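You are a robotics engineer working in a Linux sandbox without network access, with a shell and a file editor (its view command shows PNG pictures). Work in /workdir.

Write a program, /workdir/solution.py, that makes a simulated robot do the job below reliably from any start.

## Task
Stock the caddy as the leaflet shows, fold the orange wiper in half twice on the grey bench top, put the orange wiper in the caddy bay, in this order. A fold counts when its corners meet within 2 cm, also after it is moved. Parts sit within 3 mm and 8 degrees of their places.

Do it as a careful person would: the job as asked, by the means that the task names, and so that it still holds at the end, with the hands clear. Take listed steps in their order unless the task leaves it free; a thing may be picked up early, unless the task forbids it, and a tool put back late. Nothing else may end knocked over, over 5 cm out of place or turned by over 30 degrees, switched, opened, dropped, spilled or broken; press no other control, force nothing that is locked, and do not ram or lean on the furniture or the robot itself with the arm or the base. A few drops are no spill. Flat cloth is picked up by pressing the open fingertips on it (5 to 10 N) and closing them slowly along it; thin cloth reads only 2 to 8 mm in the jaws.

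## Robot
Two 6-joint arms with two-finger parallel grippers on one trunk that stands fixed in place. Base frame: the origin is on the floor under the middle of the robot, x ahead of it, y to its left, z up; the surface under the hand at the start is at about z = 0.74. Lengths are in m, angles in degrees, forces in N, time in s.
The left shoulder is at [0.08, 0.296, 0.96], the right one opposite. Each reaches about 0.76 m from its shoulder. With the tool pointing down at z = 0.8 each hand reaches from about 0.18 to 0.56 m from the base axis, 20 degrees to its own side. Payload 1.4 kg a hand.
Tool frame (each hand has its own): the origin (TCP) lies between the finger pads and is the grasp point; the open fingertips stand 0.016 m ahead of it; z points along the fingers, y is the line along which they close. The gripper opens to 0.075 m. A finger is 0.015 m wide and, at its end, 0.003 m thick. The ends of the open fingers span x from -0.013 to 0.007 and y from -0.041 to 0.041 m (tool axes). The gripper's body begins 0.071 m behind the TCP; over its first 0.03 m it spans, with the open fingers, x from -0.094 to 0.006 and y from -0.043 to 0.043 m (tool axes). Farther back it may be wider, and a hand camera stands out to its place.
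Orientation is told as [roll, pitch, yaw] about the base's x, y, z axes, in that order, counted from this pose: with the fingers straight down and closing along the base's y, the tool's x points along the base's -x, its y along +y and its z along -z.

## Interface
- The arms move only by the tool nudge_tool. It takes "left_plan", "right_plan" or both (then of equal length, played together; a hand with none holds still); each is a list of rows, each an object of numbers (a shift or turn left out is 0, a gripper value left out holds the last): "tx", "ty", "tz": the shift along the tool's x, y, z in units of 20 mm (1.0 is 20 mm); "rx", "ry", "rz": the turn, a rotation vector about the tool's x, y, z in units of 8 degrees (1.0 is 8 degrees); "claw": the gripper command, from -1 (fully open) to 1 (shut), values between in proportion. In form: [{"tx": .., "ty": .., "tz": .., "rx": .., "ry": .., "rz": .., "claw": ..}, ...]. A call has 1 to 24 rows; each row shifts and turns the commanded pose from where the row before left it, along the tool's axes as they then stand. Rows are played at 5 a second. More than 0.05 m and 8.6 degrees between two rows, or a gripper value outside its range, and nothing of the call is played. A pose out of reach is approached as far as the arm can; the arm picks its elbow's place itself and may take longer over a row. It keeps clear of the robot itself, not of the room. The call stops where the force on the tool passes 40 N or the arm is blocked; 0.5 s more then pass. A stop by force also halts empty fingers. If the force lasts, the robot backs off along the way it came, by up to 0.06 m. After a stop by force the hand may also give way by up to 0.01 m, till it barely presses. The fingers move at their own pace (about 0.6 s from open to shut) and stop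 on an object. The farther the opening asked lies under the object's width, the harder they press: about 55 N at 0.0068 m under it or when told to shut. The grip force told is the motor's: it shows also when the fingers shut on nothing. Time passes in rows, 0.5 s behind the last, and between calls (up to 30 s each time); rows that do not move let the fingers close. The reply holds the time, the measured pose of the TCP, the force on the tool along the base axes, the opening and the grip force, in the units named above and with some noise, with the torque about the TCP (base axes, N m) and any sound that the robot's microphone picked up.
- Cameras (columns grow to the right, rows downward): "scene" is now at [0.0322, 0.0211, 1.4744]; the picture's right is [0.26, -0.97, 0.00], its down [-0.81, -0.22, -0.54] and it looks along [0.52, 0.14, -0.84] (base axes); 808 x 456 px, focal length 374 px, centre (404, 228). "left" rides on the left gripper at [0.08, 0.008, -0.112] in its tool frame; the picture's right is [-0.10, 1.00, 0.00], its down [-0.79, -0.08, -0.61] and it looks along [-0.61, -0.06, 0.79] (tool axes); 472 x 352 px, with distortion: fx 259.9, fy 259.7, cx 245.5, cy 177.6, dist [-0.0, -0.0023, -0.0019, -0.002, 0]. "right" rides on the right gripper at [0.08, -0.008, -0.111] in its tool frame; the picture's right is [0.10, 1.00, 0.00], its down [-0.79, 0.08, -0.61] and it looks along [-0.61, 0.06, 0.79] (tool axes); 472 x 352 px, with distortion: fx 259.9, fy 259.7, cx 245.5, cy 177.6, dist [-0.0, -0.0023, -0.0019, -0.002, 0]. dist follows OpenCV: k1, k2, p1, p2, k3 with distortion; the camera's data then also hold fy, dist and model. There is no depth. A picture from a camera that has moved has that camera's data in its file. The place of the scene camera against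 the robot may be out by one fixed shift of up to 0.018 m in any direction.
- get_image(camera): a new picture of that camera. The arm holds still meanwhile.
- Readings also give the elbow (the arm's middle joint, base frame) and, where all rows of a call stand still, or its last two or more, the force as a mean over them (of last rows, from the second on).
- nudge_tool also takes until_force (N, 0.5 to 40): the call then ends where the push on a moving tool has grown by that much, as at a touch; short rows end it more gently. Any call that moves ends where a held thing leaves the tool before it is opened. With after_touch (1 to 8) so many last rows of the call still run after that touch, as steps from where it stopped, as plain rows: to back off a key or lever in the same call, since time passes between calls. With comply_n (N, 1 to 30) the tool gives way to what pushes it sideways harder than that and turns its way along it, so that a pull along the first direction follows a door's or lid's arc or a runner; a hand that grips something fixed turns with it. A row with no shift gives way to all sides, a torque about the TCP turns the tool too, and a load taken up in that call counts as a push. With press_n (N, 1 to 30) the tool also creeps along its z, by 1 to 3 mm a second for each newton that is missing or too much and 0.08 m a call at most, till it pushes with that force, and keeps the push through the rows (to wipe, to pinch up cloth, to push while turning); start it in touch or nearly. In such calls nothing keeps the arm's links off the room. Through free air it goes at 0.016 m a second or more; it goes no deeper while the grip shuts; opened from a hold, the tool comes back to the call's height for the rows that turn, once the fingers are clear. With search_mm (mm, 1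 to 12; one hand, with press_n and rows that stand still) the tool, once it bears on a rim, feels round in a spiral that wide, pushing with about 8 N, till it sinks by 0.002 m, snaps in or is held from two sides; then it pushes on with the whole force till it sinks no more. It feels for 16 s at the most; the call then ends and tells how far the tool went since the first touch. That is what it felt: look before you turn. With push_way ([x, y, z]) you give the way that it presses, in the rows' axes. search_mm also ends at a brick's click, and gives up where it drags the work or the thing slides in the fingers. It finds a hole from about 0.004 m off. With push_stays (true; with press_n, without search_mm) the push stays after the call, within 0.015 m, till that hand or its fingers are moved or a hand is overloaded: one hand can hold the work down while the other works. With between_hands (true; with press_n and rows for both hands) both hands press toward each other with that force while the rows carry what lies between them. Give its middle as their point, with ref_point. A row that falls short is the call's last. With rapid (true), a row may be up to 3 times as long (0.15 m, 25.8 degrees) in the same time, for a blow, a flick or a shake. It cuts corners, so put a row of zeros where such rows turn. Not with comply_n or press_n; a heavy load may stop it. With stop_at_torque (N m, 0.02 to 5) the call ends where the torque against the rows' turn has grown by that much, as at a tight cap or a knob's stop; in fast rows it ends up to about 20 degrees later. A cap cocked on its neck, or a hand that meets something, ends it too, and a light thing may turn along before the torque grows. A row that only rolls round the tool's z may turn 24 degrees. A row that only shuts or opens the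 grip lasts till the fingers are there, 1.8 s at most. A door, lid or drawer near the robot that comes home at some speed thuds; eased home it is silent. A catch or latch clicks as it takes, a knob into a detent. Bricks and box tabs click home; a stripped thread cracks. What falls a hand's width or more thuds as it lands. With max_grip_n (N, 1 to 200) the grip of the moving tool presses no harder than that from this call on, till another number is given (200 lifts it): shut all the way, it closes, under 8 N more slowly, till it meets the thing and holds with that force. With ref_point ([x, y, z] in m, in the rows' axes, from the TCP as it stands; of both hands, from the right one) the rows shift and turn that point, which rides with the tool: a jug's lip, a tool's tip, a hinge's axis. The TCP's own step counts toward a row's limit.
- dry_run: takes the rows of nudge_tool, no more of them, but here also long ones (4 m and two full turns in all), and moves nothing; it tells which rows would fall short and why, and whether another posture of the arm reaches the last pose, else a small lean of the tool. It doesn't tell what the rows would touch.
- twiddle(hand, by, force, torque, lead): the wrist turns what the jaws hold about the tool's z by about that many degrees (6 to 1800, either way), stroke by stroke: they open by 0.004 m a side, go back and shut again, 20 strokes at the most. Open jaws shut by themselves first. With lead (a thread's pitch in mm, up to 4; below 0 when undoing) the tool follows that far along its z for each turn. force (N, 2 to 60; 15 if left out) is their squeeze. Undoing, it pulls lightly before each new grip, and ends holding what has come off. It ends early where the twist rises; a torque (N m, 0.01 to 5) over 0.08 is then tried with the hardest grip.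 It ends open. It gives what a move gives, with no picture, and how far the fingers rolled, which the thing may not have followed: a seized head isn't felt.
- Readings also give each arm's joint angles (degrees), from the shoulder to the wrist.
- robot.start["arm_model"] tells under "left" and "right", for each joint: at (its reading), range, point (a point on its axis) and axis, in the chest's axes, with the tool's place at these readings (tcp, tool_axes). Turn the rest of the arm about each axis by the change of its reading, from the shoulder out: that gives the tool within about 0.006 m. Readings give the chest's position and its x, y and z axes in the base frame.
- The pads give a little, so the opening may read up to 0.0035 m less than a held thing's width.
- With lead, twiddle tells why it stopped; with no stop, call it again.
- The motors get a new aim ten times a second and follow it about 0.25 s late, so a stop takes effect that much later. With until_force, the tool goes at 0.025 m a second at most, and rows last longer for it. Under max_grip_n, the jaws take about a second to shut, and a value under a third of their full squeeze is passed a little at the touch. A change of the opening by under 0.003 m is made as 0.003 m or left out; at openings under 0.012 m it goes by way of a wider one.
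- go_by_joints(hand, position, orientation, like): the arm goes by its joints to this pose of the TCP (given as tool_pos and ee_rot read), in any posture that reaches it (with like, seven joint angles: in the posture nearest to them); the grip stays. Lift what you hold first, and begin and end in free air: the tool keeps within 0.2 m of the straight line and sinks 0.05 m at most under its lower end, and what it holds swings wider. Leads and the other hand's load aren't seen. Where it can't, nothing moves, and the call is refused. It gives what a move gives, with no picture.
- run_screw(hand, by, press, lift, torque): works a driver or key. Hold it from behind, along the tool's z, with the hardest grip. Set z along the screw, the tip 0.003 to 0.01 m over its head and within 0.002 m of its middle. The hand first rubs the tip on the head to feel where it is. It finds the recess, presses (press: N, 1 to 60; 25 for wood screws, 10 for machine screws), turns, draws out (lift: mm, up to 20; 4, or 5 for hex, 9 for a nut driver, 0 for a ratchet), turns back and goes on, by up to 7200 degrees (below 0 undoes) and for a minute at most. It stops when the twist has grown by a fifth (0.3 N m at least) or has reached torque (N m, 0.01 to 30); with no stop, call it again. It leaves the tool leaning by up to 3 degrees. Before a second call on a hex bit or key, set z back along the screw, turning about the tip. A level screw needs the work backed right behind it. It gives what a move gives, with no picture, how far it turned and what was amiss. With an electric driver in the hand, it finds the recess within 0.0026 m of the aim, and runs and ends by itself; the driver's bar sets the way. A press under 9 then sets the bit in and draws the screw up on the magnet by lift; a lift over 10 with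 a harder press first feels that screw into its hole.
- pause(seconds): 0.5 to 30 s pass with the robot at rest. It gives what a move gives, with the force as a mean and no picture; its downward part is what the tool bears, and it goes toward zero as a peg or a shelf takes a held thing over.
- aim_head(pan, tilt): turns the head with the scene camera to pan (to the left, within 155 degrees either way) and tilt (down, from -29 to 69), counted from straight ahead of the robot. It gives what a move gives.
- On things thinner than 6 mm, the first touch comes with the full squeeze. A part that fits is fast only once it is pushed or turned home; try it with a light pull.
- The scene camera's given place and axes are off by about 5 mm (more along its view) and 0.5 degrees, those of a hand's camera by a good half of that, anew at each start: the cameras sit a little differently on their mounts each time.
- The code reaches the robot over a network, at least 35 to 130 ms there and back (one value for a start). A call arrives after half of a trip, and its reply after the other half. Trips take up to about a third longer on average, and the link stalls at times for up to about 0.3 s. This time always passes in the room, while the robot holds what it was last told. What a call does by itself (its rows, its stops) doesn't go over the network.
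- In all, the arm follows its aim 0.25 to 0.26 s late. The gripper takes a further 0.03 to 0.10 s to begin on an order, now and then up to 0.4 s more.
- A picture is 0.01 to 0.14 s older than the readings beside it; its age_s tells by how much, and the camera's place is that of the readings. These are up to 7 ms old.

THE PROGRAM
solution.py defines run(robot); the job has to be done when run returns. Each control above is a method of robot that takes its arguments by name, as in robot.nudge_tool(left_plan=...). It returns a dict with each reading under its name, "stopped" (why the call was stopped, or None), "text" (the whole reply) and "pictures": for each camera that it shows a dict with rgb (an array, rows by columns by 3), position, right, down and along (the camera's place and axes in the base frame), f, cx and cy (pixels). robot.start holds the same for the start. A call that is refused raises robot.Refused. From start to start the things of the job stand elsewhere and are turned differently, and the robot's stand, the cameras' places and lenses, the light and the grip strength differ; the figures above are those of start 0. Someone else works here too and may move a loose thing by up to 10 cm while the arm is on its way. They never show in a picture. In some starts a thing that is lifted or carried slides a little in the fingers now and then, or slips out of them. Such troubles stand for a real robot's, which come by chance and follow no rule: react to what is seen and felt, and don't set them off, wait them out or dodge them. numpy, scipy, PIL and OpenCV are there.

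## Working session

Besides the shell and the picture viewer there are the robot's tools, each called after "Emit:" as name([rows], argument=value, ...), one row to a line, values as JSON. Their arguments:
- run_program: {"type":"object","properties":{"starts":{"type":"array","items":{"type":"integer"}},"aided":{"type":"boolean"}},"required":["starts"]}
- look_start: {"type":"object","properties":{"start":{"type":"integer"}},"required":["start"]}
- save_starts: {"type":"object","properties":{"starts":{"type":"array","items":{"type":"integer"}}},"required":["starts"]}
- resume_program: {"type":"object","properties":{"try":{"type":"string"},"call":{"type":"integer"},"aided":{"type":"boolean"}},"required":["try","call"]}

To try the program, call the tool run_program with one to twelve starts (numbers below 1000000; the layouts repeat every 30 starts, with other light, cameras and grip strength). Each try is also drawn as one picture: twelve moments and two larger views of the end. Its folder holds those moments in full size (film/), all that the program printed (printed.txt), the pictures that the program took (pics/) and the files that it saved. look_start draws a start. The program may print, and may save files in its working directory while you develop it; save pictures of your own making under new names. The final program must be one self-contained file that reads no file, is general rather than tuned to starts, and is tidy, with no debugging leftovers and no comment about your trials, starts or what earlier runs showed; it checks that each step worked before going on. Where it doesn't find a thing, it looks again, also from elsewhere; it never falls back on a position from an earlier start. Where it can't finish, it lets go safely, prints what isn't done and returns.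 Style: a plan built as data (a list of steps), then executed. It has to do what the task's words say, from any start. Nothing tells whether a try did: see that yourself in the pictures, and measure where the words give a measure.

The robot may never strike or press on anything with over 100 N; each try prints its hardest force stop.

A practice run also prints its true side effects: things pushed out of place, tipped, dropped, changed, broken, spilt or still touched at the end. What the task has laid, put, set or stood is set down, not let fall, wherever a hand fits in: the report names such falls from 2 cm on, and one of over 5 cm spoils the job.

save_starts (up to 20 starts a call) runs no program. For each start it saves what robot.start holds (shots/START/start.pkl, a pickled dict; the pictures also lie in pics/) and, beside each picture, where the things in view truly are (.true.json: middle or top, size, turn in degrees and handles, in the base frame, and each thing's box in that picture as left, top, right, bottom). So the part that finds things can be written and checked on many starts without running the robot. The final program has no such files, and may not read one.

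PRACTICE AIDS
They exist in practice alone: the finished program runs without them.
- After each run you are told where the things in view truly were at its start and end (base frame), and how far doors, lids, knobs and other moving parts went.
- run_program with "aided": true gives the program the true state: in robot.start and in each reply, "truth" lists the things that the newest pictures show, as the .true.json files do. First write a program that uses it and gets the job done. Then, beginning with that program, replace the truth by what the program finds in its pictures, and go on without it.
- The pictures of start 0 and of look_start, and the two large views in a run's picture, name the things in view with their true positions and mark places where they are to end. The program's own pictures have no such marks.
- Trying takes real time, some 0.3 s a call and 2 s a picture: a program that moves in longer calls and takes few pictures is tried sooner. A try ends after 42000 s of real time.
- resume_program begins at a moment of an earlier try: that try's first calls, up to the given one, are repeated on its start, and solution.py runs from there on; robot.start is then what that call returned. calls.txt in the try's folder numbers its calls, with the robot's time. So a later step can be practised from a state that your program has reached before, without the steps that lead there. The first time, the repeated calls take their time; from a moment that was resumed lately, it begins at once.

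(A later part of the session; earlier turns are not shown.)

View /workdir/view/v.png

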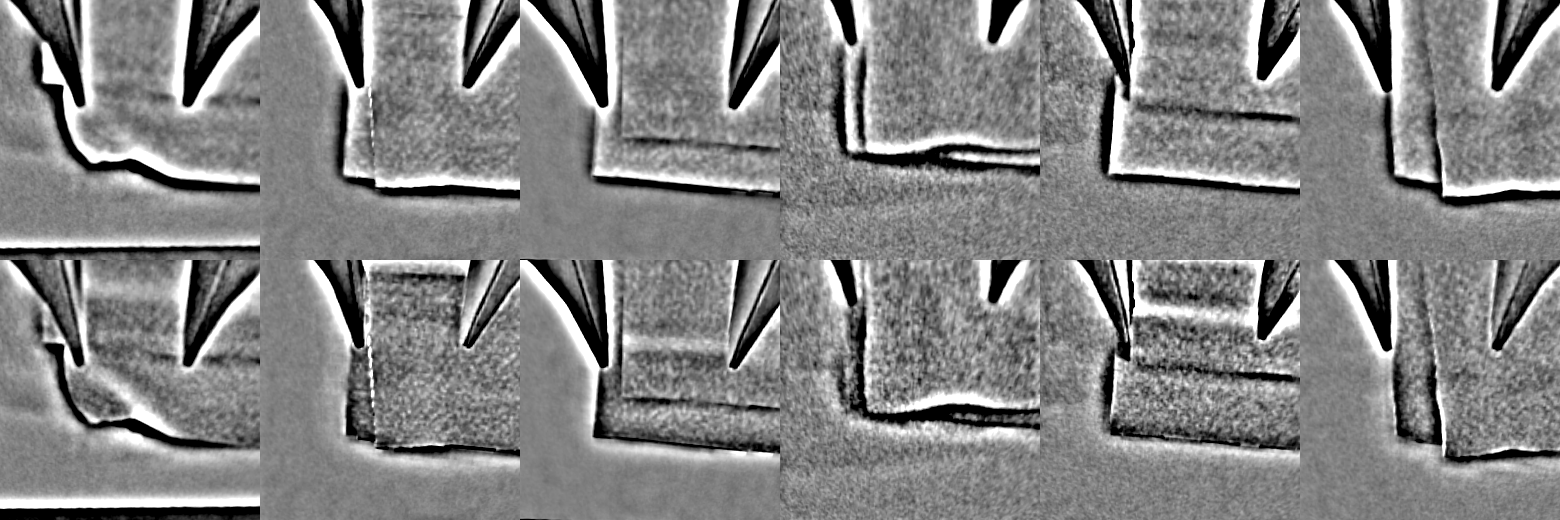

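```bash
cd /workdir/dev; python3 - <<'E'
p='src/60_wiper.py'; s=open(p).read()
s=s[:s.index('PLY_CHART')]+'''PLY_CHART = Chart((-0.03, -0.03), (0.09, 0.07), 0.00075)
PLY_STEP, PLY_BIAS, PLY_BEND, PLY_RIM, PLY_SIG, PLY_MED, PLY_PRIOR, PLY_ALONG = 0.01, 0.65, 0.3, 0.08, 0.9, 13, 0.3, 3.0


def best_runs(gains):
    """For each cell the most that can be gained on a fairly straight way from there to the last column."""
    runs = gains.copy()
    for column in reversed(range(gains.shape[1] - 1)):
        ahead = runs[:, column + 1]
        runs[:, column] += np.maximum(ahead, ndimage.maximum_filter1d(ahead, 3) - PLY_BEND)
    return runs


def ply_corners(view, corner, ways):
    """The top ply's corner near a corner of the folded wiper, and the tip of the outline that lies farthest from it.

    ways are the directions of the two edges from that corner. The top ply's edges run
    along the outline, or within it as sharp steps from shade to light.
    """
    offsets = PLY_CHART.points(0)[..., :2]
    places = corner + offsets @ ways
    pixels, hidden = view.project(places), cover(view, grow=3, arms=False)(places)
    cloth = largest_patch(ndimage.binary_fill_holes(view.sample(pixels, blurred(wiper_cover(view), 0.5)) > 0.5) & ~hidden)
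    if cloth.sum() < 1500:
        raise Trouble("the wiper's corner is not seen")
    depth, shade = ndimage.distance_transform_edt(cloth | hidden), np.log(view.sample(pixels)[..., 0] + 20)
    scores = -PLY_PRIOR * np.cumsum(cloth, 1)
    for turned in (np.asarray, np.transpose):
        slope = ndimage.gaussian_filter(turned(shade), (PLY_SIG, PLY_ALONG), order=(1, 0))
        sharp = np.clip((slope - ndimage.median_filter(slope, (int(PLY_MED), 1))) / PLY_STEP, 0, 1) - PLY_BIAS
        gains = np.select([turned(hidden), turned(depth) > 3.5, turned(depth) > 0], [0, sharp, PLY_RIM - 0.02 * (turned(depth) - 1)], -1)
        scores = scores + turned(best_runs(gains))
    top = places[cloth][scores[cloth].argmax()]
    tips = [places[cloth][(offsets[cloth] @ shares).argmin()] for shares in ([1, 0.45], [0.45, 1])]
    return top, max(tips, key=lambda tip: np.linalg.norm(tip - top))


'''
open(p,'w').write(s)
E
python3 build.py dev; cat > r7.py <<'E'
from r3 import *
import lib,functools
S=[]
for name,v,hem,h,l,t in samples(sys.argv[1]):
    if name.startswith('144') and int(name[6:])>3: continue
    if name.startswith('144'): l,t=t,l
    L,T=uv(v,hem,h,l),uv(v,hem,h,t)
    if np.abs([L,T]).max()>0.06 or np.linalg.norm(L)>0.025: continue
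    v.wc=wiper_cover(v); S.append((v,hem,h,T))
lib.wiper_cover=lambda v:v.wc
def ev():
    E=np.array([np.linalg.norm(uv(v,hem,h,ply_corners(v,at_height(hem.corners[h],WIPER_Z+0.001),np.array([hem.inward,SIDE[h]*hem.along]))[0])-T) for v,hem,h,T in S])*1e3
    return np.minimum(E,20).mean(),np.round(np.percentile(E,[50,75,90,95]))
best=ev(); print(best)
for rnd in range(2):
  for k,f in dict(PLY_STEP=1.3,PLY_BIAS=1.15,PLY_BEND=1.6,PLY_RIM=1.6,PLY_SIG=1.25,PLY_MED=1.4,PLY_PRIOR=1.7,PLY_ALONG=1.4).items():
    for g in (f,1/f):
        old=getattr(lib,k); setattr(lib,k,old*g); r=ev()
        if r[0]<best[0]-0.03: best=r; print(k,round(old*g,4),r); break
        setattr(lib,k,old)
E
timeout 550 python3 r7.py '14*'
```

```text
(np.float64(6.220716274231459), array([ 3.,  7., 20., 32.]))
PLY_BEND 0.1875 (np.float64(6.0876100552444825), array([ 3.,  7., 19., 26.]))
PLY_MED 9.2857 (np.float64(5.893790647322734), array([ 3.,  6., 19., 29.]))
PLY_PRIOR 0.1765 (np.float64(5.669338345839097), array([ 3.,  6., 16., 25.]))
PLY_BIAS 0.5652 (np.float64(5.636346264469753), array([ 3.,  6., 16., 25.]))
PLY_BEND 0.1172 (np.float64(5.589664619445123), array([ 3.,  6., 16., 25.]))
PLY_SIG 1.125 (np.float64(5.413721318117521), array([ 3.,  6., 14., 24.]))
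PLY_PRIOR 0.1038 (np.float64(5.349037430094649), array([ 3.,  6., 14., 22.]))
```

```bash
cd /workdir/dev; sed -i 's/= 0.01, 0.65, 0.3, 0.08, 0.9, 13, 0.3, 3.0/= 0.01, 0.6, 0.15, 0.08, 1.1, 9, 0.12, 3.0/' src/60_wiper.py; python3 build.py dev; python3 r4.py '14*'
```

```text
74 [ 3.  6. 19. 28. 64.] 0.02152538299560547
```

View /workdir/view/v.png

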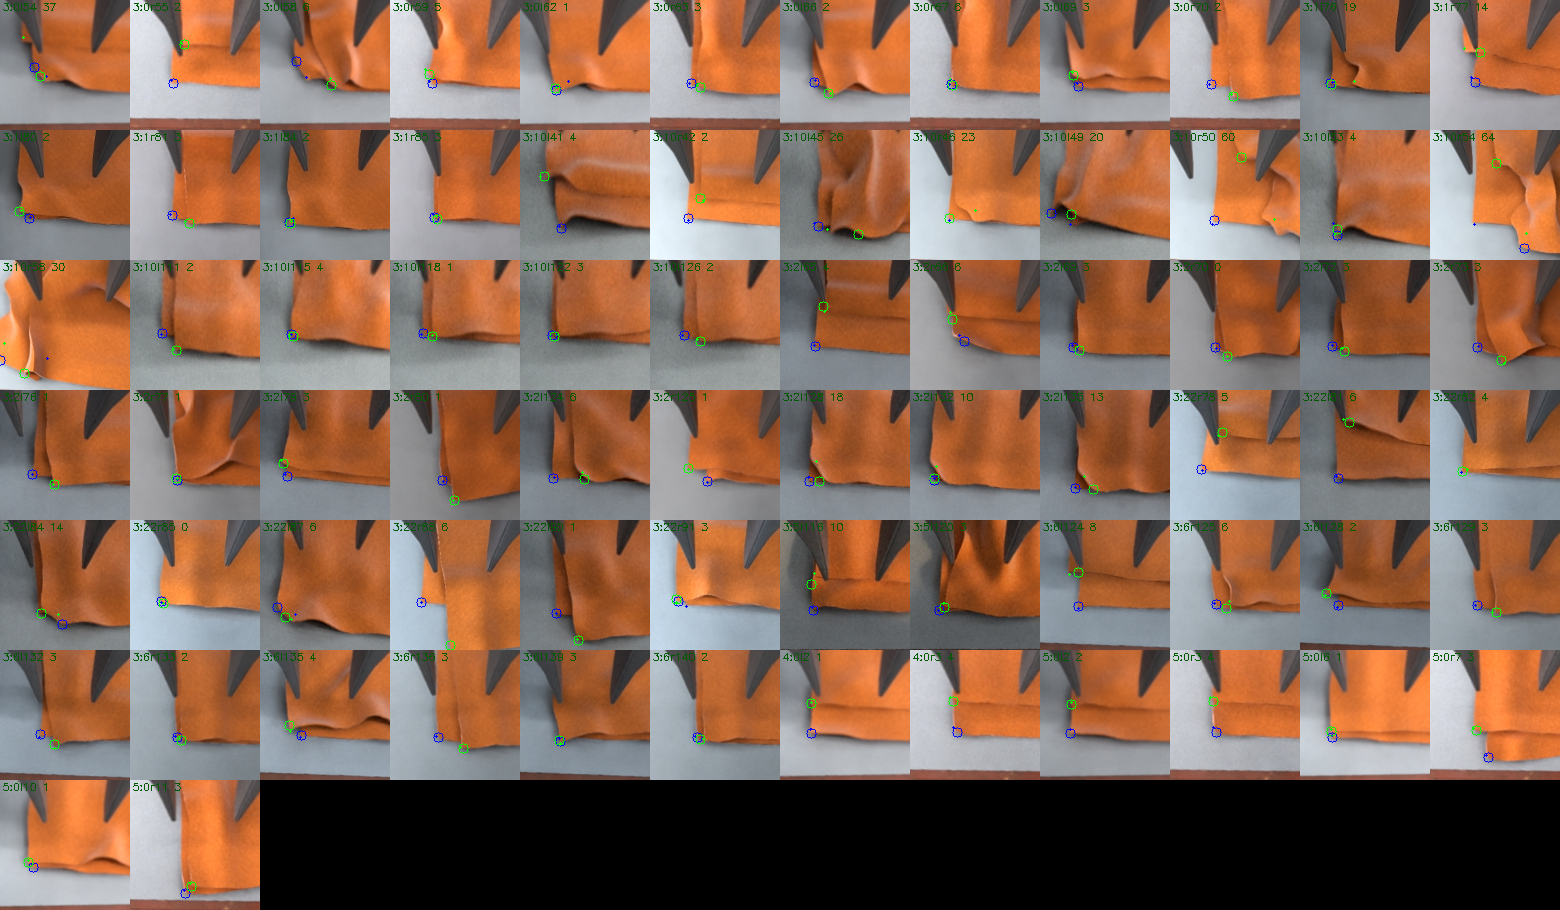

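```bash
cd /workdir/dev; python3 - <<'E'
p='src/66_folding.py'; s=open(p).read()
a=s.index('def align_plies'); b=s.index('def sight_corner')
s=s[:a]+'''def match_corners(rig, room, outline, hands, plies):
    """Bring the top ply's near corners onto the ones that show below them, or that did so before."""
    hem, z = Hem.near(outline), room.floor(outline.middle) + 0.001 * plies
    idle = None if "right" in hands else rig.arms["right"].balls
    corners = {hand: at_height(hem.corners[hand], z) for hand in hands}
    views = choose_holds(room, corner_pleats(hem, corners), idle)
    for within in MATCHED:
        hover_over(rig, room, views, 0.045, FULL_OPENING)
        tops, shifts, worst = {}, {}, 0
        for hand, corner in corners.items():
            tops[hand], tip = ply_corners(rig.look(hand), corner, np.array([hem.inward, SIDE[hand] * hem.along]))
            below = [room.lowest.setdefault(hand, tip)] + [tip] * (np.linalg.norm(tip - tops[hand]) > 0.006)
            shifts[hand] = at_height(np.mean(below, 0) - tops[hand], 0) + 0.003 * hem.inward
            worst = max(worst, pdist([tops[hand], *below]).max())
        dbg_plies(hem, z, tops, shifts, worst, room)  #dbg
        if worst < within:
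            return
        if worst < 0.08 and within != MATCHED[-1]:
            move_corners(rig, room, choose_holds(room, corner_pleats(hem, tops), idle), shifts)
    raise Trouble("the wiper's corners do not meet")


'''+s[b:]
s=s.replace('CORNER_OPENING = 0.036\n','CORNER_OPENING = 0.036\nMATCHED = (0.009, 0.011, 0.014, 0.017)\n')
s=s.replace('''    open_along(rig, -place.inward, 0.0)
''','''    open_along(rig, -place.inward, 0.0)
    room.lowest = {}
''').replace('''    slip_off(rig, 0.04)''','''    slip_off(rig, 0.04)
    room.lowest = {}''')
s=s.replace('''def lies_halved(room, outline):
    return bool(outline.misfit(HALF_SIDE, WIPER_SIDE) < 0.022 and Hem.near(outline).length > 1.5 * HALF_SIDE)


def lies_quartered(room, outline):
    return outline.misfit(HALF_SIDE, HALF_SIDE) < 0.03
''','''def lies_halved(room, outline, within=0.022):
    return bool(outline.misfit(HALF_SIDE + 0.005, WIPER_SIDE) < within and Hem.near(outline).length > 1.5 * HALF_SIDE)


def lies_quartered(room, outline, within=0.03):
    return outline.misfit(HALF_SIDE, HALF_SIDE) < within
''').replace('''def lies_in_bay(room, outline):''','''def lies_in_bay(room, outline, within=0.025):''').replace('return outline.misfit(HALF_SIDE, HALF_SIDE) < 0.025 and','return lies_quartered(room, outline, within) and')
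open(p,'w').write(s)
p='src/62_handling.py'; s=open(p).read()
s=s.replace('def hover_over(rig, room, holds, height):','def hover_over(rig, room, holds, height, opening=None):').replace('jaws={hand: hold.pinch.opening for hand','jaws={hand: opening or hold.pinch.opening for hand')
open(p,'w').write(s)
p='src/40_room.py'; s=open(p).read()
s=s.replace('    trailed: float = None\n','    trailed: float = None\n    lowest: dict = field(default_factory=dict)\n'); open(p,'w').write(s)
p='src/00_head.py'; s=open(p).read()
s=s.replace('import cdist','import cdist, pdist'); open(p,'w').write(s)
E
cat >> dbg.py <<'E'
def order_corners(c):
    """ids of the true corners: L1 L2 R2 R1, from the flat cloth"""
    near=np.argsort(c[:,0])[:2]; far=np.argsort(c[:,0])[2:]; nl,nr=sorted(near,key=lambda k:-c[k,1]); fl,fr=sorted(far,key=lambda k:-c[k,1]); _D.ids=[fl,nl,nr,fr]
def fmt(p): return '('+','.join(f'{1e3*x:.0f}' for x in p)+')'
def ST(tag):
    c=W('_')
    if c is None or not hasattr(_D,'ids'): return
    c=c[_D.ids]
    if np.linalg.norm(c[0]-c[3])>0.2: dbg('ST',tag,'L',fmt(c[1]-c[0]),'R',fmt(c[2]-c[3]))
    else: dbg('ST',tag,*[fmt(p) for p in c[1:]-c[0]],'all',round(1e3*pdist(c).max()))
def dbg_plies(hem,z,tops,shifts,worst,room):
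    c=W('_'); n=_D.n-len(tops)
    if c is None or not hasattr(_D,'ids'): dbg('PLIES',n,round(1e3*worst),{h:fmt(s[:2]) for h,s in shifts.items()}); return
    c=c[_D.ids]; T={'left':c[1],'right':c[2]} if len(tops)==2 else {'left':c[3]}; L={'left':c[0],'right':c[3]}
    dbg('PLIES',n,'worst',round(1e3*worst),*[f'{h[0]}: shift {fmt(shifts[h][:2])} toperr {fmt((tops[h]-T[h])[:2])} lowerr {fmt((room.lowest[h]-L[h])[:2])}' for h in tops]); ST('look')
    dbg_save('plies',hem={h:at_height(p,z) for h,p in hem.corners.items()},lower=L,top=T,all=c,z=z,views={h:n+k for k,h in enumerate(tops)})
E
cat > loop.py <<'E'
def fold_first_(rig,room,o):
    order_corners(W('flat')); fold_first(rig,room,o)
STEPS=[('spread',spread_wiper,lies_flat),('fold1',fold_first_,partial(lies_halved,within=0.045)),('align',partial(match_corners,hands=SIDE,plies=2),lies_halved),
 ('fold2',fold_second,partial(lies_quartered,within=0.045)),('tidy',partial(match_corners,hands=['left'],plies=4),lies_quartered),('stow',stow_wiper,partial(lies_in_bay,within=0.04)),('bay',partial(match_corners,hands=['left'],plies=4),lies_in_bay)]
def cloth_loop(rig,room,index,until,steps=99,strict=False):
    o=survey(rig,'start')
    while _D.time<until and steps:
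        name,do,check=STEPS[index]; steps-=1
        try:
            do(rig,room,o); park(rig,room); ok=True
        except Trouble as e:
            dbg('TROUBLE',name,e); let_go(rig,room); ok=False
        o=survey(rig,name)
        if index: ST(name)
        good=ok and bool(check(room,o))
        dbg('RESULT',room.goes[-1].replace(' ','') if name=='spread' else name,good)
        if strict and not good and name!='spread': return
        lenient=name in('align','tidy','bay') and STEPS[index-1][2](room,o)
        index=index+1 if good or lenient else index if not ok and name in('fold1','fold2','stow') and STEPS[index-1][2](room,o) else 0
        if index==0 and name!='spread': room.goes.clear()
        if index==len(STEPS):
            dbg('DONE'); index=0; room.goes.clear()
            if strict: return
E
cat > mix.py <<'E'
def layout_of(robot):
    return _CAL.get(start_sig(robot),{}).get('start')
def run(robot):
    n=layout_of(robot); rig,caddy=dev_setup(robot); parts,until=ARGS
    if n in parts or n is None:
        room=find_room(rig.look('scene'),rig.arms); room.caddy=caddy; parts_loop(rig,room,until)
        park(rig,room); rig.shift({'left':0*UP},max_grip_n=200)
    else: room=dev_room(caddy,rig.arms)
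    cloth_loop(rig,room,0,until)
E
sed -i "s/FE('hanging')  #dbg/W('hanging'); ST('hang')  #dbg/; s/FE('down')  #dbg/ST('down')  #dbg/" src/66_folding.py
python3 - <<'E'
s=open('/workdir/dev/dbg.py').read()
s=s.replace("c=mine(w['own_corners']); dbg('wiper'","c=mine(w['own_corners']); tag=='_' or dbg('wiper'")
open('/workdir/dev/dbg.py','w').write(s)
s=open('/workdir/dev/RR.sh').read()
s=s.replace("'stow':str(round(1e3*float(e[3])))}","**dict.fromkeys(('stow','tidy','bay'),str(round(1e3*float(e[3]))))}")
open('/workdir/dev/RR.sh','w').write(s)
E
./B.sh mix.py '((),800)'; python3 build.py dev >/dev/null; python3 - <<'E'
import sys; sys.argv=['','','']
from s2 import *
import collections
quiet=lambda *a:None
lib.dbg=quiet
for f in ('draw_back','turn_over','unfold','fetch_back'): setattr(lib,f,lambda *a:None)
out=[]
for R,c,name,ok,nxt,v,room in states(['143*']):
    o=Outline(v)
    if o.area>0.5*0.0853 and ok=='False' and name!='align':
        room.goes=['unfold']; spread_wiper(None,room,o); out.append(f'{R[4:]}c{c}:{room.goes[-1][:4]}')
print(' '.join(out))
E
./B.sh mix.py '((),800)'
```

```text
0c127:draw 0c152:draw 0c490:turn 1c108:turn 1c166:draw 1c191:draw 1c214:turn 1c237:turn 10c337:turn 10c360:turn 15c532:unfo 2c109:turn 2c170:draw 2c195:draw 2c427:draw 22c111:turn 22c134:turn 22c155:turn 22c171:turn 22c248:draw 25c161:turn 25c222:draw 25c402:draw 3c412:turn 4c75:draw 4c100:draw 4c223:turn 4c283:draw 4c359:turn 4c415:draw 4c440:draw 5c328:turn 5c334:turn 5c340:turn 5c346:turn 7c319:unfo 7c391:draw 7c415:draw 7c440:unfo
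```

Emit:
run_program(starts=[25,10,22,5,6,15,0,1,2,3,4,7], aided=true)

```text
start 25: the program ran to its end; ended at 230 s after 126 calls; force stops 0; side effects: none; picture: runs/146_start25/film.png
truly, at the start (base frame, m): oil bottle middle [0.507, 0.265, 0.784], turned -85.0 degrees; spirit bottle middle [0.41, 0.229, 0.778], turned -69.0 degrees; grease pot middle [0.462, 0.385, 0.764], turned 4.0 degrees; polish bottle middle [0.58, 0.252, 0.774], turned -128.0 degrees; swab tube middle [0.555, 0.142, 0.78], turned 46.0 degrees; brass brush middle [0.453, 0.217, 0.781], turned -90.0 degrees; go gauge middle [0.301, 0.254, 0.773], turned -85.0 degrees; loupe middle [0.197, 0.29, 0.761], turned 62.0 degrees; no-go gauge middle [0.254, 0.328, 0.773], turned -67.0 degrees; bristle brush middle [0.225, 0.215, 0.781], turned -93.0 degrees; orange wiper middle [0.373, -0.197, 0.763], its own corners [[0.375, -0.222, 0.741], [0.304, -0.263, 0.741], [0.411, -0.177, 0.748], [0.425, -0.092, 0.741]], 23% lying open; grey bench top top [0.498, -0.16, 0.74], turned -90.0 degrees; caddy bay top [0.298, 0.055, 0.744], turned -90.0 degrees; care caddy middle [0.348, 0.055, 0.752], turned -90.0 degrees; leaflet middle [0.707, -0.02, 0.873], turned -88.0 degrees
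truly, at the end (base frame, m): oil bottle middle [0.507, 0.265, 0.784], turned -85.0 degrees; spirit bottle middle [0.41, 0.229, 0.778], turned -69.0 degrees; grease pot middle [0.462, 0.385, 0.764], turned 4.0 degrees; polish bottle middle [0.58, 0.252, 0.774], turned -128.0 degrees; swab tube middle [0.555, 0.142, 0.78], turned 46.0 degrees; brass brush middle [0.453, 0.217, 0.781], turned -90.0 degrees; no-go gauge middle [0.254, 0.328, 0.773], turned -67.0 degrees; orange wiper middle [0.371, -0.244, 0.744], its own corners [[0.299, -0.384, 0.762], [0.309, -0.096, 0.741], [0.312, -0.093, 0.747], [0.32, -0.385, 0.755]], 51% lying open; grey bench top top [0.498, -0.16, 0.74], turned -90.0 degrees; caddy bay top [0.298, 0.055, 0.744], turned -90.0 degrees; care caddy middle [0.348, 0.055, 0.752], turned -90.0 degrees; leaflet middle [0.707, -0.02, 0.873], turned -88.0 degrees

start 10: the program ran to its end; ended at 488 s after 279 calls; force stops 0; side effects: none; picture: runs/146_start10/film.png
truly, at the start (base frame, m): oil bottle middle [0.657, 0.218, 0.784], turned -141.0 degrees; spirit bottle middle [0.432, 0.379, 0.778], turned 60.0 degrees; grease pot middle [0.621, 0.282, 0.764], turned 175.0 degrees; polish bottle middle [0.462, 0.266, 0.774], turned -141.0 degrees; brass brush middle [0.516, 0.292, 0.781], turned -58.0 degrees; go gauge middle [0.35, 0.187, 0.773], turned -100.0 degrees; loupe middle [0.541, 0.198, 0.761], turned 136.0 degrees; no-go gauge middle [0.447, 0.313, 0.773], turned -69.0 degrees; bristle brush middle [0.448, 0.192, 0.781], turned -62.0 degrees; orange wiper middle [0.545, -0.233, 0.762], its own corners [[0.55, -0.249, 0.741], [0.5, -0.331, 0.749], [0.569, -0.22, 0.741], [0.552, -0.126, 0.741]], 21%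 lying open; grey bench top top [0.648, -0.16, 0.74], turned -90.0 degrees; caddy bay top [0.448, 0.055, 0.744], turned -90.0 degrees; care caddy middle [0.498, 0.055, 0.752], turned -90.0 degrees
truly, at the end (base frame, m): oil bottle middle [0.657, 0.218, 0.784], turned -141.0 degrees; spirit bottle middle [0.432, 0.379, 0.778], turned 60.0 degrees; grease pot middle [0.621, 0.282, 0.764], turned 175.0 degrees; polish bottle middle [0.462, 0.266, 0.774], turned -141.0 degrees; swab tube middle [0.716, 0.376, 0.78], turned 49.0 degrees; brass brush middle [0.516, 0.292, 0.781], turned -58.0 degrees; no-go gauge middle [0.447, 0.313, 0.773], turned -69.0 degrees; orange wiper middle [0.418, -0.241, 0.743], its own corners [[0.329, -0.38, 0.744], [0.356, -0.085, 0.741], [0.372, -0.094, 0.754], [0.367, -0.384, 0.743]], 53% lying open; grey bench top top [0.648, -0.16, 0.74], turned -90.0 degrees; caddy bay top [0.448, 0.055, 0.744], turned -90.0 degrees; care caddy middle [0.498, 0.055, 0.752], turned -90.0 degrees

start 22: the program ran to its end; ended at 353 s after 188 calls; force stops 0; side effects: none; picture: runs/146_start22/film.png
truly, at the start (base frame, m): oil bottle middle [0.51, 0.236, 0.784], turned -8.0 degrees; spirit bottle middle [0.483, 0.383, 0.778], turned -88.0 degrees; grease pot middle [0.6, 0.145, 0.764], turned -93.0 degrees; polish bottle middle [0.619, 0.246, 0.774], turned 14.0 degrees; swab tube middle [0.284, 0.372, 0.78], turned 147.0 degrees; brass brush middle [0.437, 0.232, 0.781], turned -111.0 degrees; go gauge middle [0.317, 0.189, 0.773], turned -103.0 degrees; loupe middle [0.303, 0.226, 0.761], turned 92.0 degrees; no-go gauge middle [0.312, 0.273, 0.773], turned -71.0 degrees; bristle brush middle [0.441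, 0.19, 0.781], turned -72.0 degrees; orange wiper middle [0.458, -0.279, 0.765], its own corners [[0.468, -0.284, 0.741], [0.403, -0.355, 0.741], [0.501, -0.26, 0.76], [0.473, -0.17, 0.741]], 19% lying open; grey bench top top [0.548, -0.16, 0.74], turned -90.0 degrees; caddy bay top [0.348, 0.055, 0.744], turned -90.0 degrees; care caddy middle [0.398, 0.055, 0.752], turned -90.0 degrees
truly, at the end (base frame, m): oil bottle middle [0.51, 0.236, 0.784], turned -8.0 degrees; spirit bottle middle [0.483, 0.383, 0.778], turned -88.0 degrees; grease pot middle [0.6, 0.145, 0.764], turned -93.0 degrees; polish bottle middle [0.619, 0.246, 0.774], turned 14.0 degrees; swab tube middle [0.284, 0.372, 0.78], turned 147.0 degrees; orange wiper middle [0.374, -0.244, 0.743], its own corners [[0.306, -0.086, 0.753], [0.274, -0.38, 0.741], [0.34, -0.391, 0.757], [0.333, -0.111, 0.746]], 56% lying open; grey bench top top [0.548, -0.16, 0.74], turned -90.0 degrees; caddy bay top [0.347, 0.058, 0.744], turned -91.0 degrees; care caddy middle [0.397, 0.057, 0.752], turned -91.0 degrees

start 5: the program ran to its end; ended at 222 s after 115 calls; force stops 0; side effects: none; picture: runs/146_start5/film.png
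truly, at the start (base frame, m): oil bottle middle [0.484, 0.358, 0.784], turned 125.0 degrees; spirit bottle middle [0.522, 0.534, 0.778], turned -100.0 degrees; grease pot middle [0.558, 0.401, 0.764], turned -142.0 degrees; polish bottle middle [0.389, 0.493, 0.774], turned 100.0 degrees; swab tube middle [0.729, 0.411, 0.78], turned -170.0 degrees; brass brush middle [0.505, 0.45, 0.781], turned -93.0 degrees; go gauge middle [0.408, 0.442, 0.773], turned -98.0 degrees; loupe middle [0.614, 0.388, 0.761], turned 88.0 degrees; no-go gauge middle [0.298, 0.451, 0.773], turned -85.0 degrees; bristle brush middle [0.367, 0.337, 0.781], turned -95.0 degrees; orange wiper middle [0.541, -0.046, 0.763], its own corners [[0.544, -0.053, 0.743], [0.485, -0.125, 0.741], [0.559, -0.022, 0.741], [0.564, 0.069, 0.741]], 24% lying open; caddy bay top [0.398, 0.205, 0.744], turned -90.0 degrees; care caddy middle [0.448, 0.205, 0.752], turned -90.0 degrees
truly, at the end (base frame, m): spirit bottle middle [0.522, 0.534, 0.778], turned -100.0 degrees; grease pot middle [0.558, 0.401, 0.764], turned -142.0 degrees; polish bottle middle [0.389, 0.493, 0.774], turned 100.0 degrees; swab tube middle [0.729, 0.411, 0.78], turned -170.0 degrees; brass brush middle [0.505, 0.45, 0.781], turned -93.0 degrees; go gauge middle [0.408, 0.442, 0.773], turned -98.0 degrees; loupe middle [0.614, 0.388, 0.761], turned 88.0 degrees; no-go gauge middle [0.298, 0.451, 0.773], turned -85.0 degrees; orange wiper middle [0.368, -0.159, 0.743], its own corners [[0.286, -0.306, 0.743], [0.29, -0.013, 0.753], [0.315, -0.011, 0.75], [0.313, -0.307, 0.746]], 53% lying open; grey bench top top [0.598, -0.01, 0.74], turned -90.0 degrees; care caddy middle [0.448, 0.205, 0.752], turned -90.0 degrees

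start 6: the program ran to its end; ended at 194 s after 100 calls; force stops 0; side effects: none; picture: runs/146_start6/film.png
truly, at the start (base frame, m): oil bottle middle [0.556, 0.306, 0.784], turned 54.0 degrees; spirit bottle middle [0.795, 0.426, 0.778], turned -130.0 degrees; grease pot middle [0.399, 0.462, 0.764], turned -112.0 degrees; polish bottle middle [0.328, 0.315, 0.774], turned -159.0 degrees; swab tube middle [0.443, 0.383, 0.78], turned 158.0 degrees; brass brush middle [0.502, 0.376, 0.781], turned -59.0 degrees; go gauge middle [0.495, 0.333, 0.773], turned -95.0 degrees; loupe middle [0.649, 0.418, 0.761], turned 76.0 degrees; no-go gauge middle [0.351, 0.364, 0.773], turned -58.0 degrees; bristle brush middle [0.405, 0.322, 0.781], turned -78.0 degrees; orange wiper middle [0.6, -0.101, 0.763], its own corners [[0.59, -0.102, 0.742], [0.541, -0.19, 0.746], [0.63, -0.075, 0.759], [0.63, 0.018, 0.744]], 25% lying open; caddy bay top [0.448, 0.155, 0.744], turned -90.0 degrees; care caddy middle [0.498, 0.155, 0.752], turned -90.0 degrees
truly, at the end (base frame, m): spirit bottle middle [0.795, 0.426, 0.778], turned -130.0 degrees; grease pot middle [0.399, 0.462, 0.764], turned -112.0 degrees; swab tube middle [0.443, 0.383, 0.78], turned 158.0 degrees; brass brush middle [0.502, 0.376, 0.781], turned -59.0 degrees; loupe middle [0.649, 0.418, 0.761], turned 76.0 degrees; no-go gauge middle [0.351, 0.364, 0.773], turned -58.0 degrees; orange wiper middle [0.417, -0.16, 0.742], its own corners [[0.335, -0.309, 0.743], [0.335, -0.011, 0.741], [0.362, -0.014, 0.743], [0.363, -0.31, 0.745]], 55% lying open; caddy bay top [0.448, 0.155, 0.744], turned -90.0 degrees; care caddy middle [0.498, 0.155, 0.752], turned -90.0 degrees

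start 15: the program ran to its end; ended at 232 s after 117 calls; force stops 0; side effects: none; picture: runs/146_start15/film.png
truly, at the start (base frame, m): oil bottle middle [0.523, 0.217, 0.784], turned 109.0 degrees; spirit bottle middle [0.594, 0.31, 0.778], turned -38.0 degrees; grease pot middle [0.623, 0.209, 0.764], turned -127.0 degrees; polish bottle middle [0.395, 0.28, 0.774], turned 78.0 degrees; swab tube middle [0.46, 0.299, 0.78], turned -11.0 degrees; brass brush middle [0.523, 0.279, 0.781], turned -75.0 degrees; go gauge middle [0.341, 0.217, 0.773], turned -99.0 degrees; loupe middle [0.345, 0.321, 0.761], turned -153.0 degrees; no-go gauge middle [0.343, 0.267, 0.773], turned -120.0 degrees; bristle brush middle [0.425, 0.228, 0.781], turned -87.0 degrees; orange wiper middle [0.539, -0.325, 0.765], its own corners [[0.526, -0.315, 0.741], [0.492, -0.413, 0.741], [0.579, -0.31, 0.741], [0.567, -0.213, 0.748]], 19% lying open; grey bench top top [0.598, -0.16, 0.74], turned -90.0 degrees; caddy bay top [0.398, 0.055, 0.744], turned -90.0 degrees; care caddy middle [0.448, 0.055, 0.752], turned -90.0 degrees
truly, at the end (base frame, m): oil bottle middle [0.523, 0.217, 0.784], turned 109.0 degrees; spirit bottle middle [0.594, 0.31, 0.778], turned -38.0 degrees; grease pot middle [0.623, 0.209, 0.764], turned -127.0 degrees; polish bottle middle [0.395, 0.28, 0.774], turned 78.0 degrees; swab tube middle [0.46, 0.299, 0.78], turned -11.0 degrees; brass brush middle [0.523, 0.279, 0.781], turned -75.0 degrees; loupe middle [0.345, 0.321, 0.761], turned -153.0 degrees; no-go gauge middle [0.343, 0.267, 0.773], turned -120.0 degrees; bristle brush middle [0.425, 0.228, 0.781], turned -87.0 degrees; orange wiper middle [0.368, -0.245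, 0.743], its own corners [[0.321, -0.394, 0.742], [0.291, -0.394, 0.741], [0.284, -0.098, 0.746], [0.309, -0.101, 0.743]], 55% lying open; grey bench top top [0.598, -0.16, 0.74], turned -90.0 degrees; caddy bay top [0.398, 0.055, 0.744], turned -90.0 degrees; care caddy middle [0.448, 0.055, 0.752], turned -90.0 degrees

start 0: the program ran to its end; ended at 308 s after 161 calls; force stops 0; side effects: none; picture: runs/146_start0/film.png
truly, at the start (base frame, m): spirit bottle middle [0.304, 0.44, 0.778], turned 89.0 degrees; grease pot middle [0.709, 0.355, 0.764], turned -65.0 degrees; polish bottle middle [0.298, 0.344, 0.774], turned 88.0 degrees; swab tube middle [0.407, 0.429, 0.78], turned 78.0 degrees; brass brush middle [0.587, 0.288, 0.781], turned -69.0 degrees; go gauge middle [0.465, 0.403, 0.773], turned -94.0 degrees; loupe middle [0.537, 0.34, 0.761], turned -34.0 degrees; no-go gauge middle [0.393, 0.343, 0.773], turned -64.0 degrees; bristle brush middle [0.352, 0.333, 0.781], turned -68.0 degrees; orange wiper middle [0.424, -0.151, 0.764], its own corners [[0.425, -0.152, 0.741], [0.429, -0.251, 0.747], [0.478, -0.137, 0.753], [0.371, -0.069, 0.741]], 18% lying open; grey bench top top [0.598, -0.06, 0.74], turned -90.0 degrees; caddy bay top [0.398, 0.155, 0.744], turned -90.0 degrees; care caddy middle [0.448, 0.155, 0.752], turned -90.0 degrees
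truly, at the end (base frame, m): oil bottle middle [0.612, 0.344, 0.784], turned -157.0 degrees; spirit bottle middle [0.304, 0.44, 0.778], turned 89.0 degrees; grease pot middle [0.709, 0.355, 0.764], turned -65.0 degrees; swab tube middle [0.407, 0.429, 0.78], turned 78.0 degrees; go gauge middle [0.465, 0.403, 0.773], turned -94.0 degrees; orange wiper middle [0.368, -0.163, 0.743], its own corners [[0.292, -0.004, 0.742], [0.312, -0.027, 0.75], [0.334, -0.322, 0.746], [0.275, -0.301, 0.742]], 56% lying open; caddy bay top [0.398, 0.155, 0.744], turned -90.0 degrees; care caddy middle [0.448, 0.155, 0.752], turned -90.0 degrees; leaflet middle [0.758, 0.01, 0.873], turned -88.0 degrees

start 1: the program ran to its end; ended at 800 s after 403 calls; force stops 0; side effects: none; picture: runs/146_start1/film.png
truly, at the start (base frame, m): oil bottle middle [0.482, 0.333, 0.784], turned 59.0 degrees; grease pot middle [0.513, 0.272, 0.764], turned -103.0 degrees; polish bottle middle [0.621, 0.205, 0.774], turned 28.0 degrees; swab tube middle [0.294, 0.373, 0.78], turned 173.0 degrees; brass brush middle [0.423, 0.301, 0.781], turned -76.0 degrees; go gauge middle [0.285, 0.298, 0.773], turned -120.0 degrees; loupe middle [0.555, 0.34, 0.761], turned -21.0 degrees; no-go gauge middle [0.323, 0.33, 0.773], turned -71.0 degrees; bristle brush middle [0.371, 0.283, 0.781], turned -89.0 degrees; orange wiper middle [0.482, -0.222, 0.766], its own corners [[0.471, -0.211, 0.741], [0.436, -0.305, 0.741], [0.522, -0.212, 0.741], [0.487, -0.108, 0.741]], 19% lying open; grey bench top top [0.548, -0.11, 0.74], turned -90.0 degrees; caddy bay top [0.348, 0.105, 0.744], turned -90.0 degrees; care caddy middle [0.398, 0.105, 0.752], turned -90.0 degrees
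truly, at the end (base frame, m): oil bottle middle [0.482, 0.333, 0.784], turned 59.0 degrees; spirit bottle middle [0.641, 0.359, 0.778], turned -139.0 degrees; polish bottle middle [0.621, 0.205, 0.774], turned 28.0 degrees; swab tube middle [0.294, 0.373, 0.78], turned 173.0 degrees; brass brush middle [0.423, 0.301, 0.781], turned -76.0 degrees; loupe middle [0.555, 0.34, 0.761], turned -21.0 degrees; no-go gauge middle [0.323, 0.33, 0.773], turned -71.0 degrees; orange wiper middle [0.376, -0.194, 0.744], its own corners [[0.322, -0.056, 0.752], [0.367, -0.323, 0.744], [0.281, -0.331, 0.752], [0.312, -0.051, 0.763]], 55% lying open; caddy bay top [0.348, 0.105, 0.744], turned -90.0 degrees; care caddy middle [0.398, 0.105, 0.752], turned -90.0 degrees

start 2: the program ran to its end; ended at 229 s after 115 calls; force stops 0; side effects: none; picture: runs/146_start2/film.png
truly, at the start (base frame, m): oil bottle middle [0.673, 0.097, 0.784], turned -25.0 degrees; spirit bottle middle [0.434, 0.396, 0.778], turned 99.0 degrees; grease pot middle [0.646, 0.214, 0.764], turned 51.0 degrees; polish bottle middle [0.497, 0.35, 0.774], turned -48.0 degrees; swab tube middle [0.575, 0.346, 0.78], turned -146.0 degrees; brass brush middle [0.493, 0.302, 0.781], turned -73.0 degrees; go gauge middle [0.363, 0.246, 0.773], turned -62.0 degrees; loupe middle [0.504, 0.241, 0.761], turned 89.0 degrees; no-go gauge middle [0.283, 0.22, 0.773], turned -106.0 degrees; bristle brush middle [0.436, 0.254, 0.781], turned -82.0 degrees; orange wiper middle [0.546, -0.233, 0.764], its own corners [[0.55, -0.258, 0.741], [0.528, -0.312, 0.744], [0.571, -0.208, 0.751], [0.534, -0.111, 0.741]], 25% lying open; grey bench top top [0.598, -0.16, 0.74], turned -90.0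 degrees; caddy bay top [0.398, 0.055, 0.744], turned -90.0 degrees; care caddy middle [0.448, 0.055, 0.752], turned -90.0 degrees
truly, at the end (base frame, m): oil bottle middle [0.673, 0.097, 0.784], turned -25.0 degrees; spirit bottle middle [0.434, 0.396, 0.778], turned 99.0 degrees; grease pot middle [0.646, 0.214, 0.764], turned 51.0 degrees; polish bottle middle [0.497, 0.35, 0.774], turned -48.0 degrees; swab tube middle [0.575, 0.346, 0.78], turned -146.0 degrees; brass brush middle [0.493, 0.302, 0.781], turned -73.0 degrees; loupe middle [0.504, 0.241, 0.761], turned 89.0 degrees; bristle brush middle [0.436, 0.254, 0.781], turned -82.0 degrees; orange wiper middle [0.37, -0.244, 0.742], its own corners [[0.29, -0.387, 0.751], [0.296, -0.094, 0.755], [0.317, -0.096, 0.743], [0.314, -0.393, 0.749]], 55% lying open; grey bench top top [0.598, -0.16, 0.74], turned -90.0 degrees; caddy bay top [0.398, 0.055, 0.744], turned -90.0 degrees; care caddy middle [0.448, 0.055, 0.752], turned -90.0 degrees

start 3: the program ran to its end; ended at 819 s after 440 calls; force stops 0; side effects: none; picture: runs/146_start3/film.png
truly, at the start (base frame, m): oil bottle middle [0.387, 0.395, 0.784], turned -43.0 degrees; spirit bottle middle [0.698, 0.391, 0.778], turned 142.0 degrees; grease pot middle [0.318, 0.297, 0.764], turned -92.0 degrees; polish bottle middle [0.565, 0.319, 0.774], turned 123.0 degrees; swab tube middle [0.467, 0.314, 0.78], turned 97.0 degrees; brass brush middle [0.62, 0.351, 0.781], turned -60.0 degrees; go gauge middle [0.36, 0.285, 0.773], turned -116.0 degrees; loupe middle [0.678, 0.327, 0.761], turned 93.0 degrees; no-go gauge middle [0.41, 0.291, 0.773], turned -69.0 degrees; bristle brush middle [0.571, 0.239, 0.781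], turned -63.0 degrees; orange wiper middle [0.599, -0.229, 0.763], its own corners [[0.594, -0.241, 0.742], [0.592, -0.314, 0.741], [0.639, -0.219, 0.741], [0.57, -0.114, 0.741]], 22% lying open; grey bench top top [0.648, -0.11, 0.74], turned -90.0 degrees; caddy bay top [0.448, 0.105, 0.744], turned -90.0 degrees; care caddy middle [0.498, 0.105, 0.752], turned -90.0 degrees
truly, at the end (base frame, m): oil bottle middle [0.387, 0.395, 0.784], turned -43.0 degrees; spirit bottle middle [0.698, 0.391, 0.778], turned 142.0 degrees; grease pot middle [0.318, 0.297, 0.764], turned -92.0 degrees; polish bottle middle [0.565, 0.319, 0.774], turned 123.0 degrees; swab tube middle [0.467, 0.314, 0.78], turned 97.0 degrees; brass brush middle [0.62, 0.351, 0.781], turned -60.0 degrees; go gauge middle [0.36, 0.285, 0.773], turned -116.0 degrees; loupe middle [0.678, 0.327, 0.761], turned 93.0 degrees; no-go gauge middle [0.41, 0.291, 0.773], turned -69.0 degrees; bristle brush middle [0.571, 0.239, 0.781], turned -63.0 degrees; orange wiper middle [0.416, -0.191, 0.743], its own corners [[0.342, -0.341, 0.747], [0.351, -0.32, 0.758], [0.373, -0.035, 0.746], [0.352, -0.048, 0.76]], 52% lying open; grey bench top top [0.648, -0.11, 0.74], turned -90.0 degrees; caddy bay top [0.448, 0.105, 0.744], turned -90.0 degrees

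start 4: the program ran to its end; ended at 258 s after 127 calls; force stops 0; side effects: none; picture: runs/146_start4/film.png
truly, at the start (base frame, m): oil bottle middle [0.644, 0.328, 0.784], turned 156.0 degrees; spirit bottle middle [0.38, 0.391, 0.778], turned 57.0 degrees; grease pot middle [0.551, 0.257, 0.764], turned 90.0 degrees; polish bottle middle [0.31, 0.408, 0.774], turned 50.0 degrees; swab tube middle [0.603, 0.235, 0.78], turned -153.0 degrees; brass brush middle [0.478, 0.303, 0.781], turned -66.0 degrees; go gauge middle [0.411, 0.321, 0.773], turned -60.0 degrees; loupe middle [0.293, 0.254, 0.761], turned 95.0 degrees; no-go gauge middle [0.303, 0.348, 0.773], turned -78.0 degrees; bristle brush middle [0.462, 0.245, 0.781], turned -114.0 degrees; orange wiper middle [0.481, -0.258, 0.769], its own corners [[0.482, -0.264, 0.741], [0.432, -0.335, 0.745], [0.512, -0.3, 0.741], [0.541, -0.16, 0.742]], 18% lying open; grey bench top top [0.598, -0.11, 0.74], turned -90.0 degrees; caddy bay top [0.398, 0.105, 0.744], turned -90.0 degrees; care caddy middle [0.448, 0.105, 0.752], turned -90.0 degrees
truly, at the end (base frame, m): oil bottle middle [0.644, 0.328, 0.784], turned 156.0 degrees; spirit bottle middle [0.38, 0.391, 0.778], turned 57.0 degrees; grease pot middle [0.551, 0.257, 0.764], turned 90.0 degrees; polish bottle middle [0.31, 0.408, 0.774], turned 50.0 degrees; swab tube middle [0.603, 0.235, 0.78], turned -153.0 degrees; brass brush middle [0.478, 0.303, 0.781], turned -66.0 degrees; go gauge middle [0.411, 0.321, 0.773], turned -60.0 degrees; no-go gauge middle [0.303, 0.348, 0.773], turned -78.0 degrees; orange wiper middle [0.366, -0.193, 0.743], its own corners [[0.286, -0.336, 0.749], [0.3, -0.042, 0.747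], [0.308, -0.057, 0.762], [0.313, -0.348, 0.746]], 52% lying open; caddy bay top [0.398, 0.105, 0.744], turned -90.0 degrees; care caddy middle [0.448, 0.105, 0.752], turned -90.0 degrees

start 7: the program ran to its end; ended at 440 s after 223 calls; force stops 0; side effects: none; picture: runs/146_start7/film.png
truly, at the start (base frame, m): oil bottle middle [0.527, 0.409, 0.784], turned -39.0 degrees; spirit bottle middle [0.327, 0.471, 0.778], turned 145.0 degrees; grease pot middle [0.615, 0.465, 0.764], turned 28.0 degrees; polish bottle middle [0.488, 0.348, 0.774], turned -71.0 degrees; swab tube middle [0.668, 0.354, 0.78], turned -70.0 degrees; brass brush middle [0.418, 0.415, 0.781], turned -82.0 degrees; go gauge middle [0.352, 0.348, 0.773], turned -96.0 degrees; loupe middle [0.531, 0.511, 0.761], turned 18.0 degrees; no-go gauge middle [0.378, 0.454, 0.773], turned -55.0 degrees; bristle brush middle [0.398, 0.359, 0.781], turned -86.0 degrees; orange wiper middle [0.448, -0.138, 0.76], its own corners [[0.449, -0.149, 0.741], [0.394, -0.229, 0.745], [0.455, -0.099, 0.774], [0.455, -0.026, 0.741]], 23% lying open; grey bench top top [0.598, -0.01, 0.74], turned -90.0 degrees; caddy bay top [0.398, 0.205, 0.744], turned -90.0 degrees; care caddy middle [0.448, 0.205, 0.752], turned -90.0 degrees
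truly, at the end (base frame, m): oil bottle middle [0.527, 0.409, 0.784], turned -39.0 degrees; spirit bottle middle [0.327, 0.471, 0.778], turned 145.0 degrees; grease pot middle [0.615, 0.465, 0.764], turned 28.0 degrees; swab tube middle [0.668, 0.354, 0.78], turned -70.0 degrees; brass brush middle [0.418, 0.415, 0.781], turned -82.0 degrees; loupe middle [0.531, 0.511, 0.761], turned 18.0 degrees; no-go gauge middle [0.378, 0.454, 0.773], turned -55.0 degrees; orange wiper middle [0.376, -0.157, 0.743], its own corners [[0.3, -0.005, 0.741], [0.291, -0.301, 0.743], [0.319, -0.303, 0.748], [0.327, -0.009, 0.748]], 55% lying open; grey bench top top [0.598, -0.01, 0.74], turned -90.0 degrees; care caddy middle [0.448, 0.205, 0.752], turned -90.0 degrees
```

```bash
cd /workdir/runs; tail -8 146_start6/printed.txt | cut -c1-200; tail -8 146_start6/log.txt | cut -c1-200; ../dev/RR.sh 146; grep -h "ST fold1" 146*/log.txt
```

```text
  File "solution.py", line 2814, in cloth_loop
    do(rig,room,o); park(rig,room); ok=True
    ~~^^^^^^^^^^^^
  File "solution.py", line 2631, in match_corners
    below = [room.lowest.setdefault(hand, tip)] + [tip] * (np.linalg.norm(tip - tops[hand]) > 0.006)
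                                                  ~~~~~~^~~~~~~~~~~~~~~~~~~~~~~~~~~~~~~~~~~~~~~~~~~~
TypeError: can't multiply sequence by non-int of type 'numpy.bool'

146_start0: unfold- unfold+c138 fold1(32/63)+c159 t 307.5
146_start1: !id_not_catch_the_wiper unfold- !id_not_catch_the_wiper unfold- unfold- turnover- drawback+c382 fold1(16/87)+c401 t 799.6
146_start10: unfold- turnover- turnover- drawback- unfold- turnover- drawback+c256 fold1(38/22)+c277 t 487.9
146_start15: unfold+c96 fold1(30/25)+c115 t 231.3
146_start2: unfold+c94 fold1(25/24)+c113 t 228.5
146_start22: unfold- !t_short_(out_of_reach) drawback- drawback+c167 fold1(38/69)+c186 t 352.5
146_start25: unfold+c105 fold1(22/7)+c124 t 229.9
146_start3: unfold- drawback- !id_not_catch_the_wiper unfold- unfold- turnover- drawback- drawback- turnover- unfold- unfold+c421 fold1(25/28)+c440 t 818.5
146_start4: unfold+c105 fold1(30/23)+c125 t 257.8
146_start5: unfold+c94 fold1(27/25)+c113 t 221.7
146_start6: unfold+c79 fold1(28/27)+c98 t 194.0
146_start7: unfold- unfold- turnover- drawback+c204 fold1(28/28)+c221 t 440.4
[644s c159 t301.8] ST fold1 L (20,-23,8) R (59,-21,4)
[1510s c401 t793.7] ST fold1 L (10,-5,-11) R (86,8,-8)
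[988s c277 t481.9] ST fold1 L (16,-9,13) R (38,-4,-1)
[458s c115 t224.8] ST fold1 L (25,-3,-3) R (30,0,1)
[490s c113 t222.6] ST fold1 L (21,-2,-12) R (24,-6,-2)
[722s c186 t346.2] ST fold1 L (27,-25,-7) R (66,-11,16)
[507s c124 t223.9] ST fold1 L (3,3,6) R (21,-1,-7)
[1683s c440 t818.5] ST fold1 L (21,13,-14) R (9,21,11)
[534s c125 t251.9] ST fold1 L (8,-15,15) R (27,-12,-3)
[442s c113 t216.0] ST fold1 L (25,2,-3) R (27,-1,3)
[374s c98 t188.3] ST fold1 L (27,-3,2) R (28,-1,2)
[910s c221 t434.9] ST fold1 L (27,-4,7) R (28,-2,5)
```

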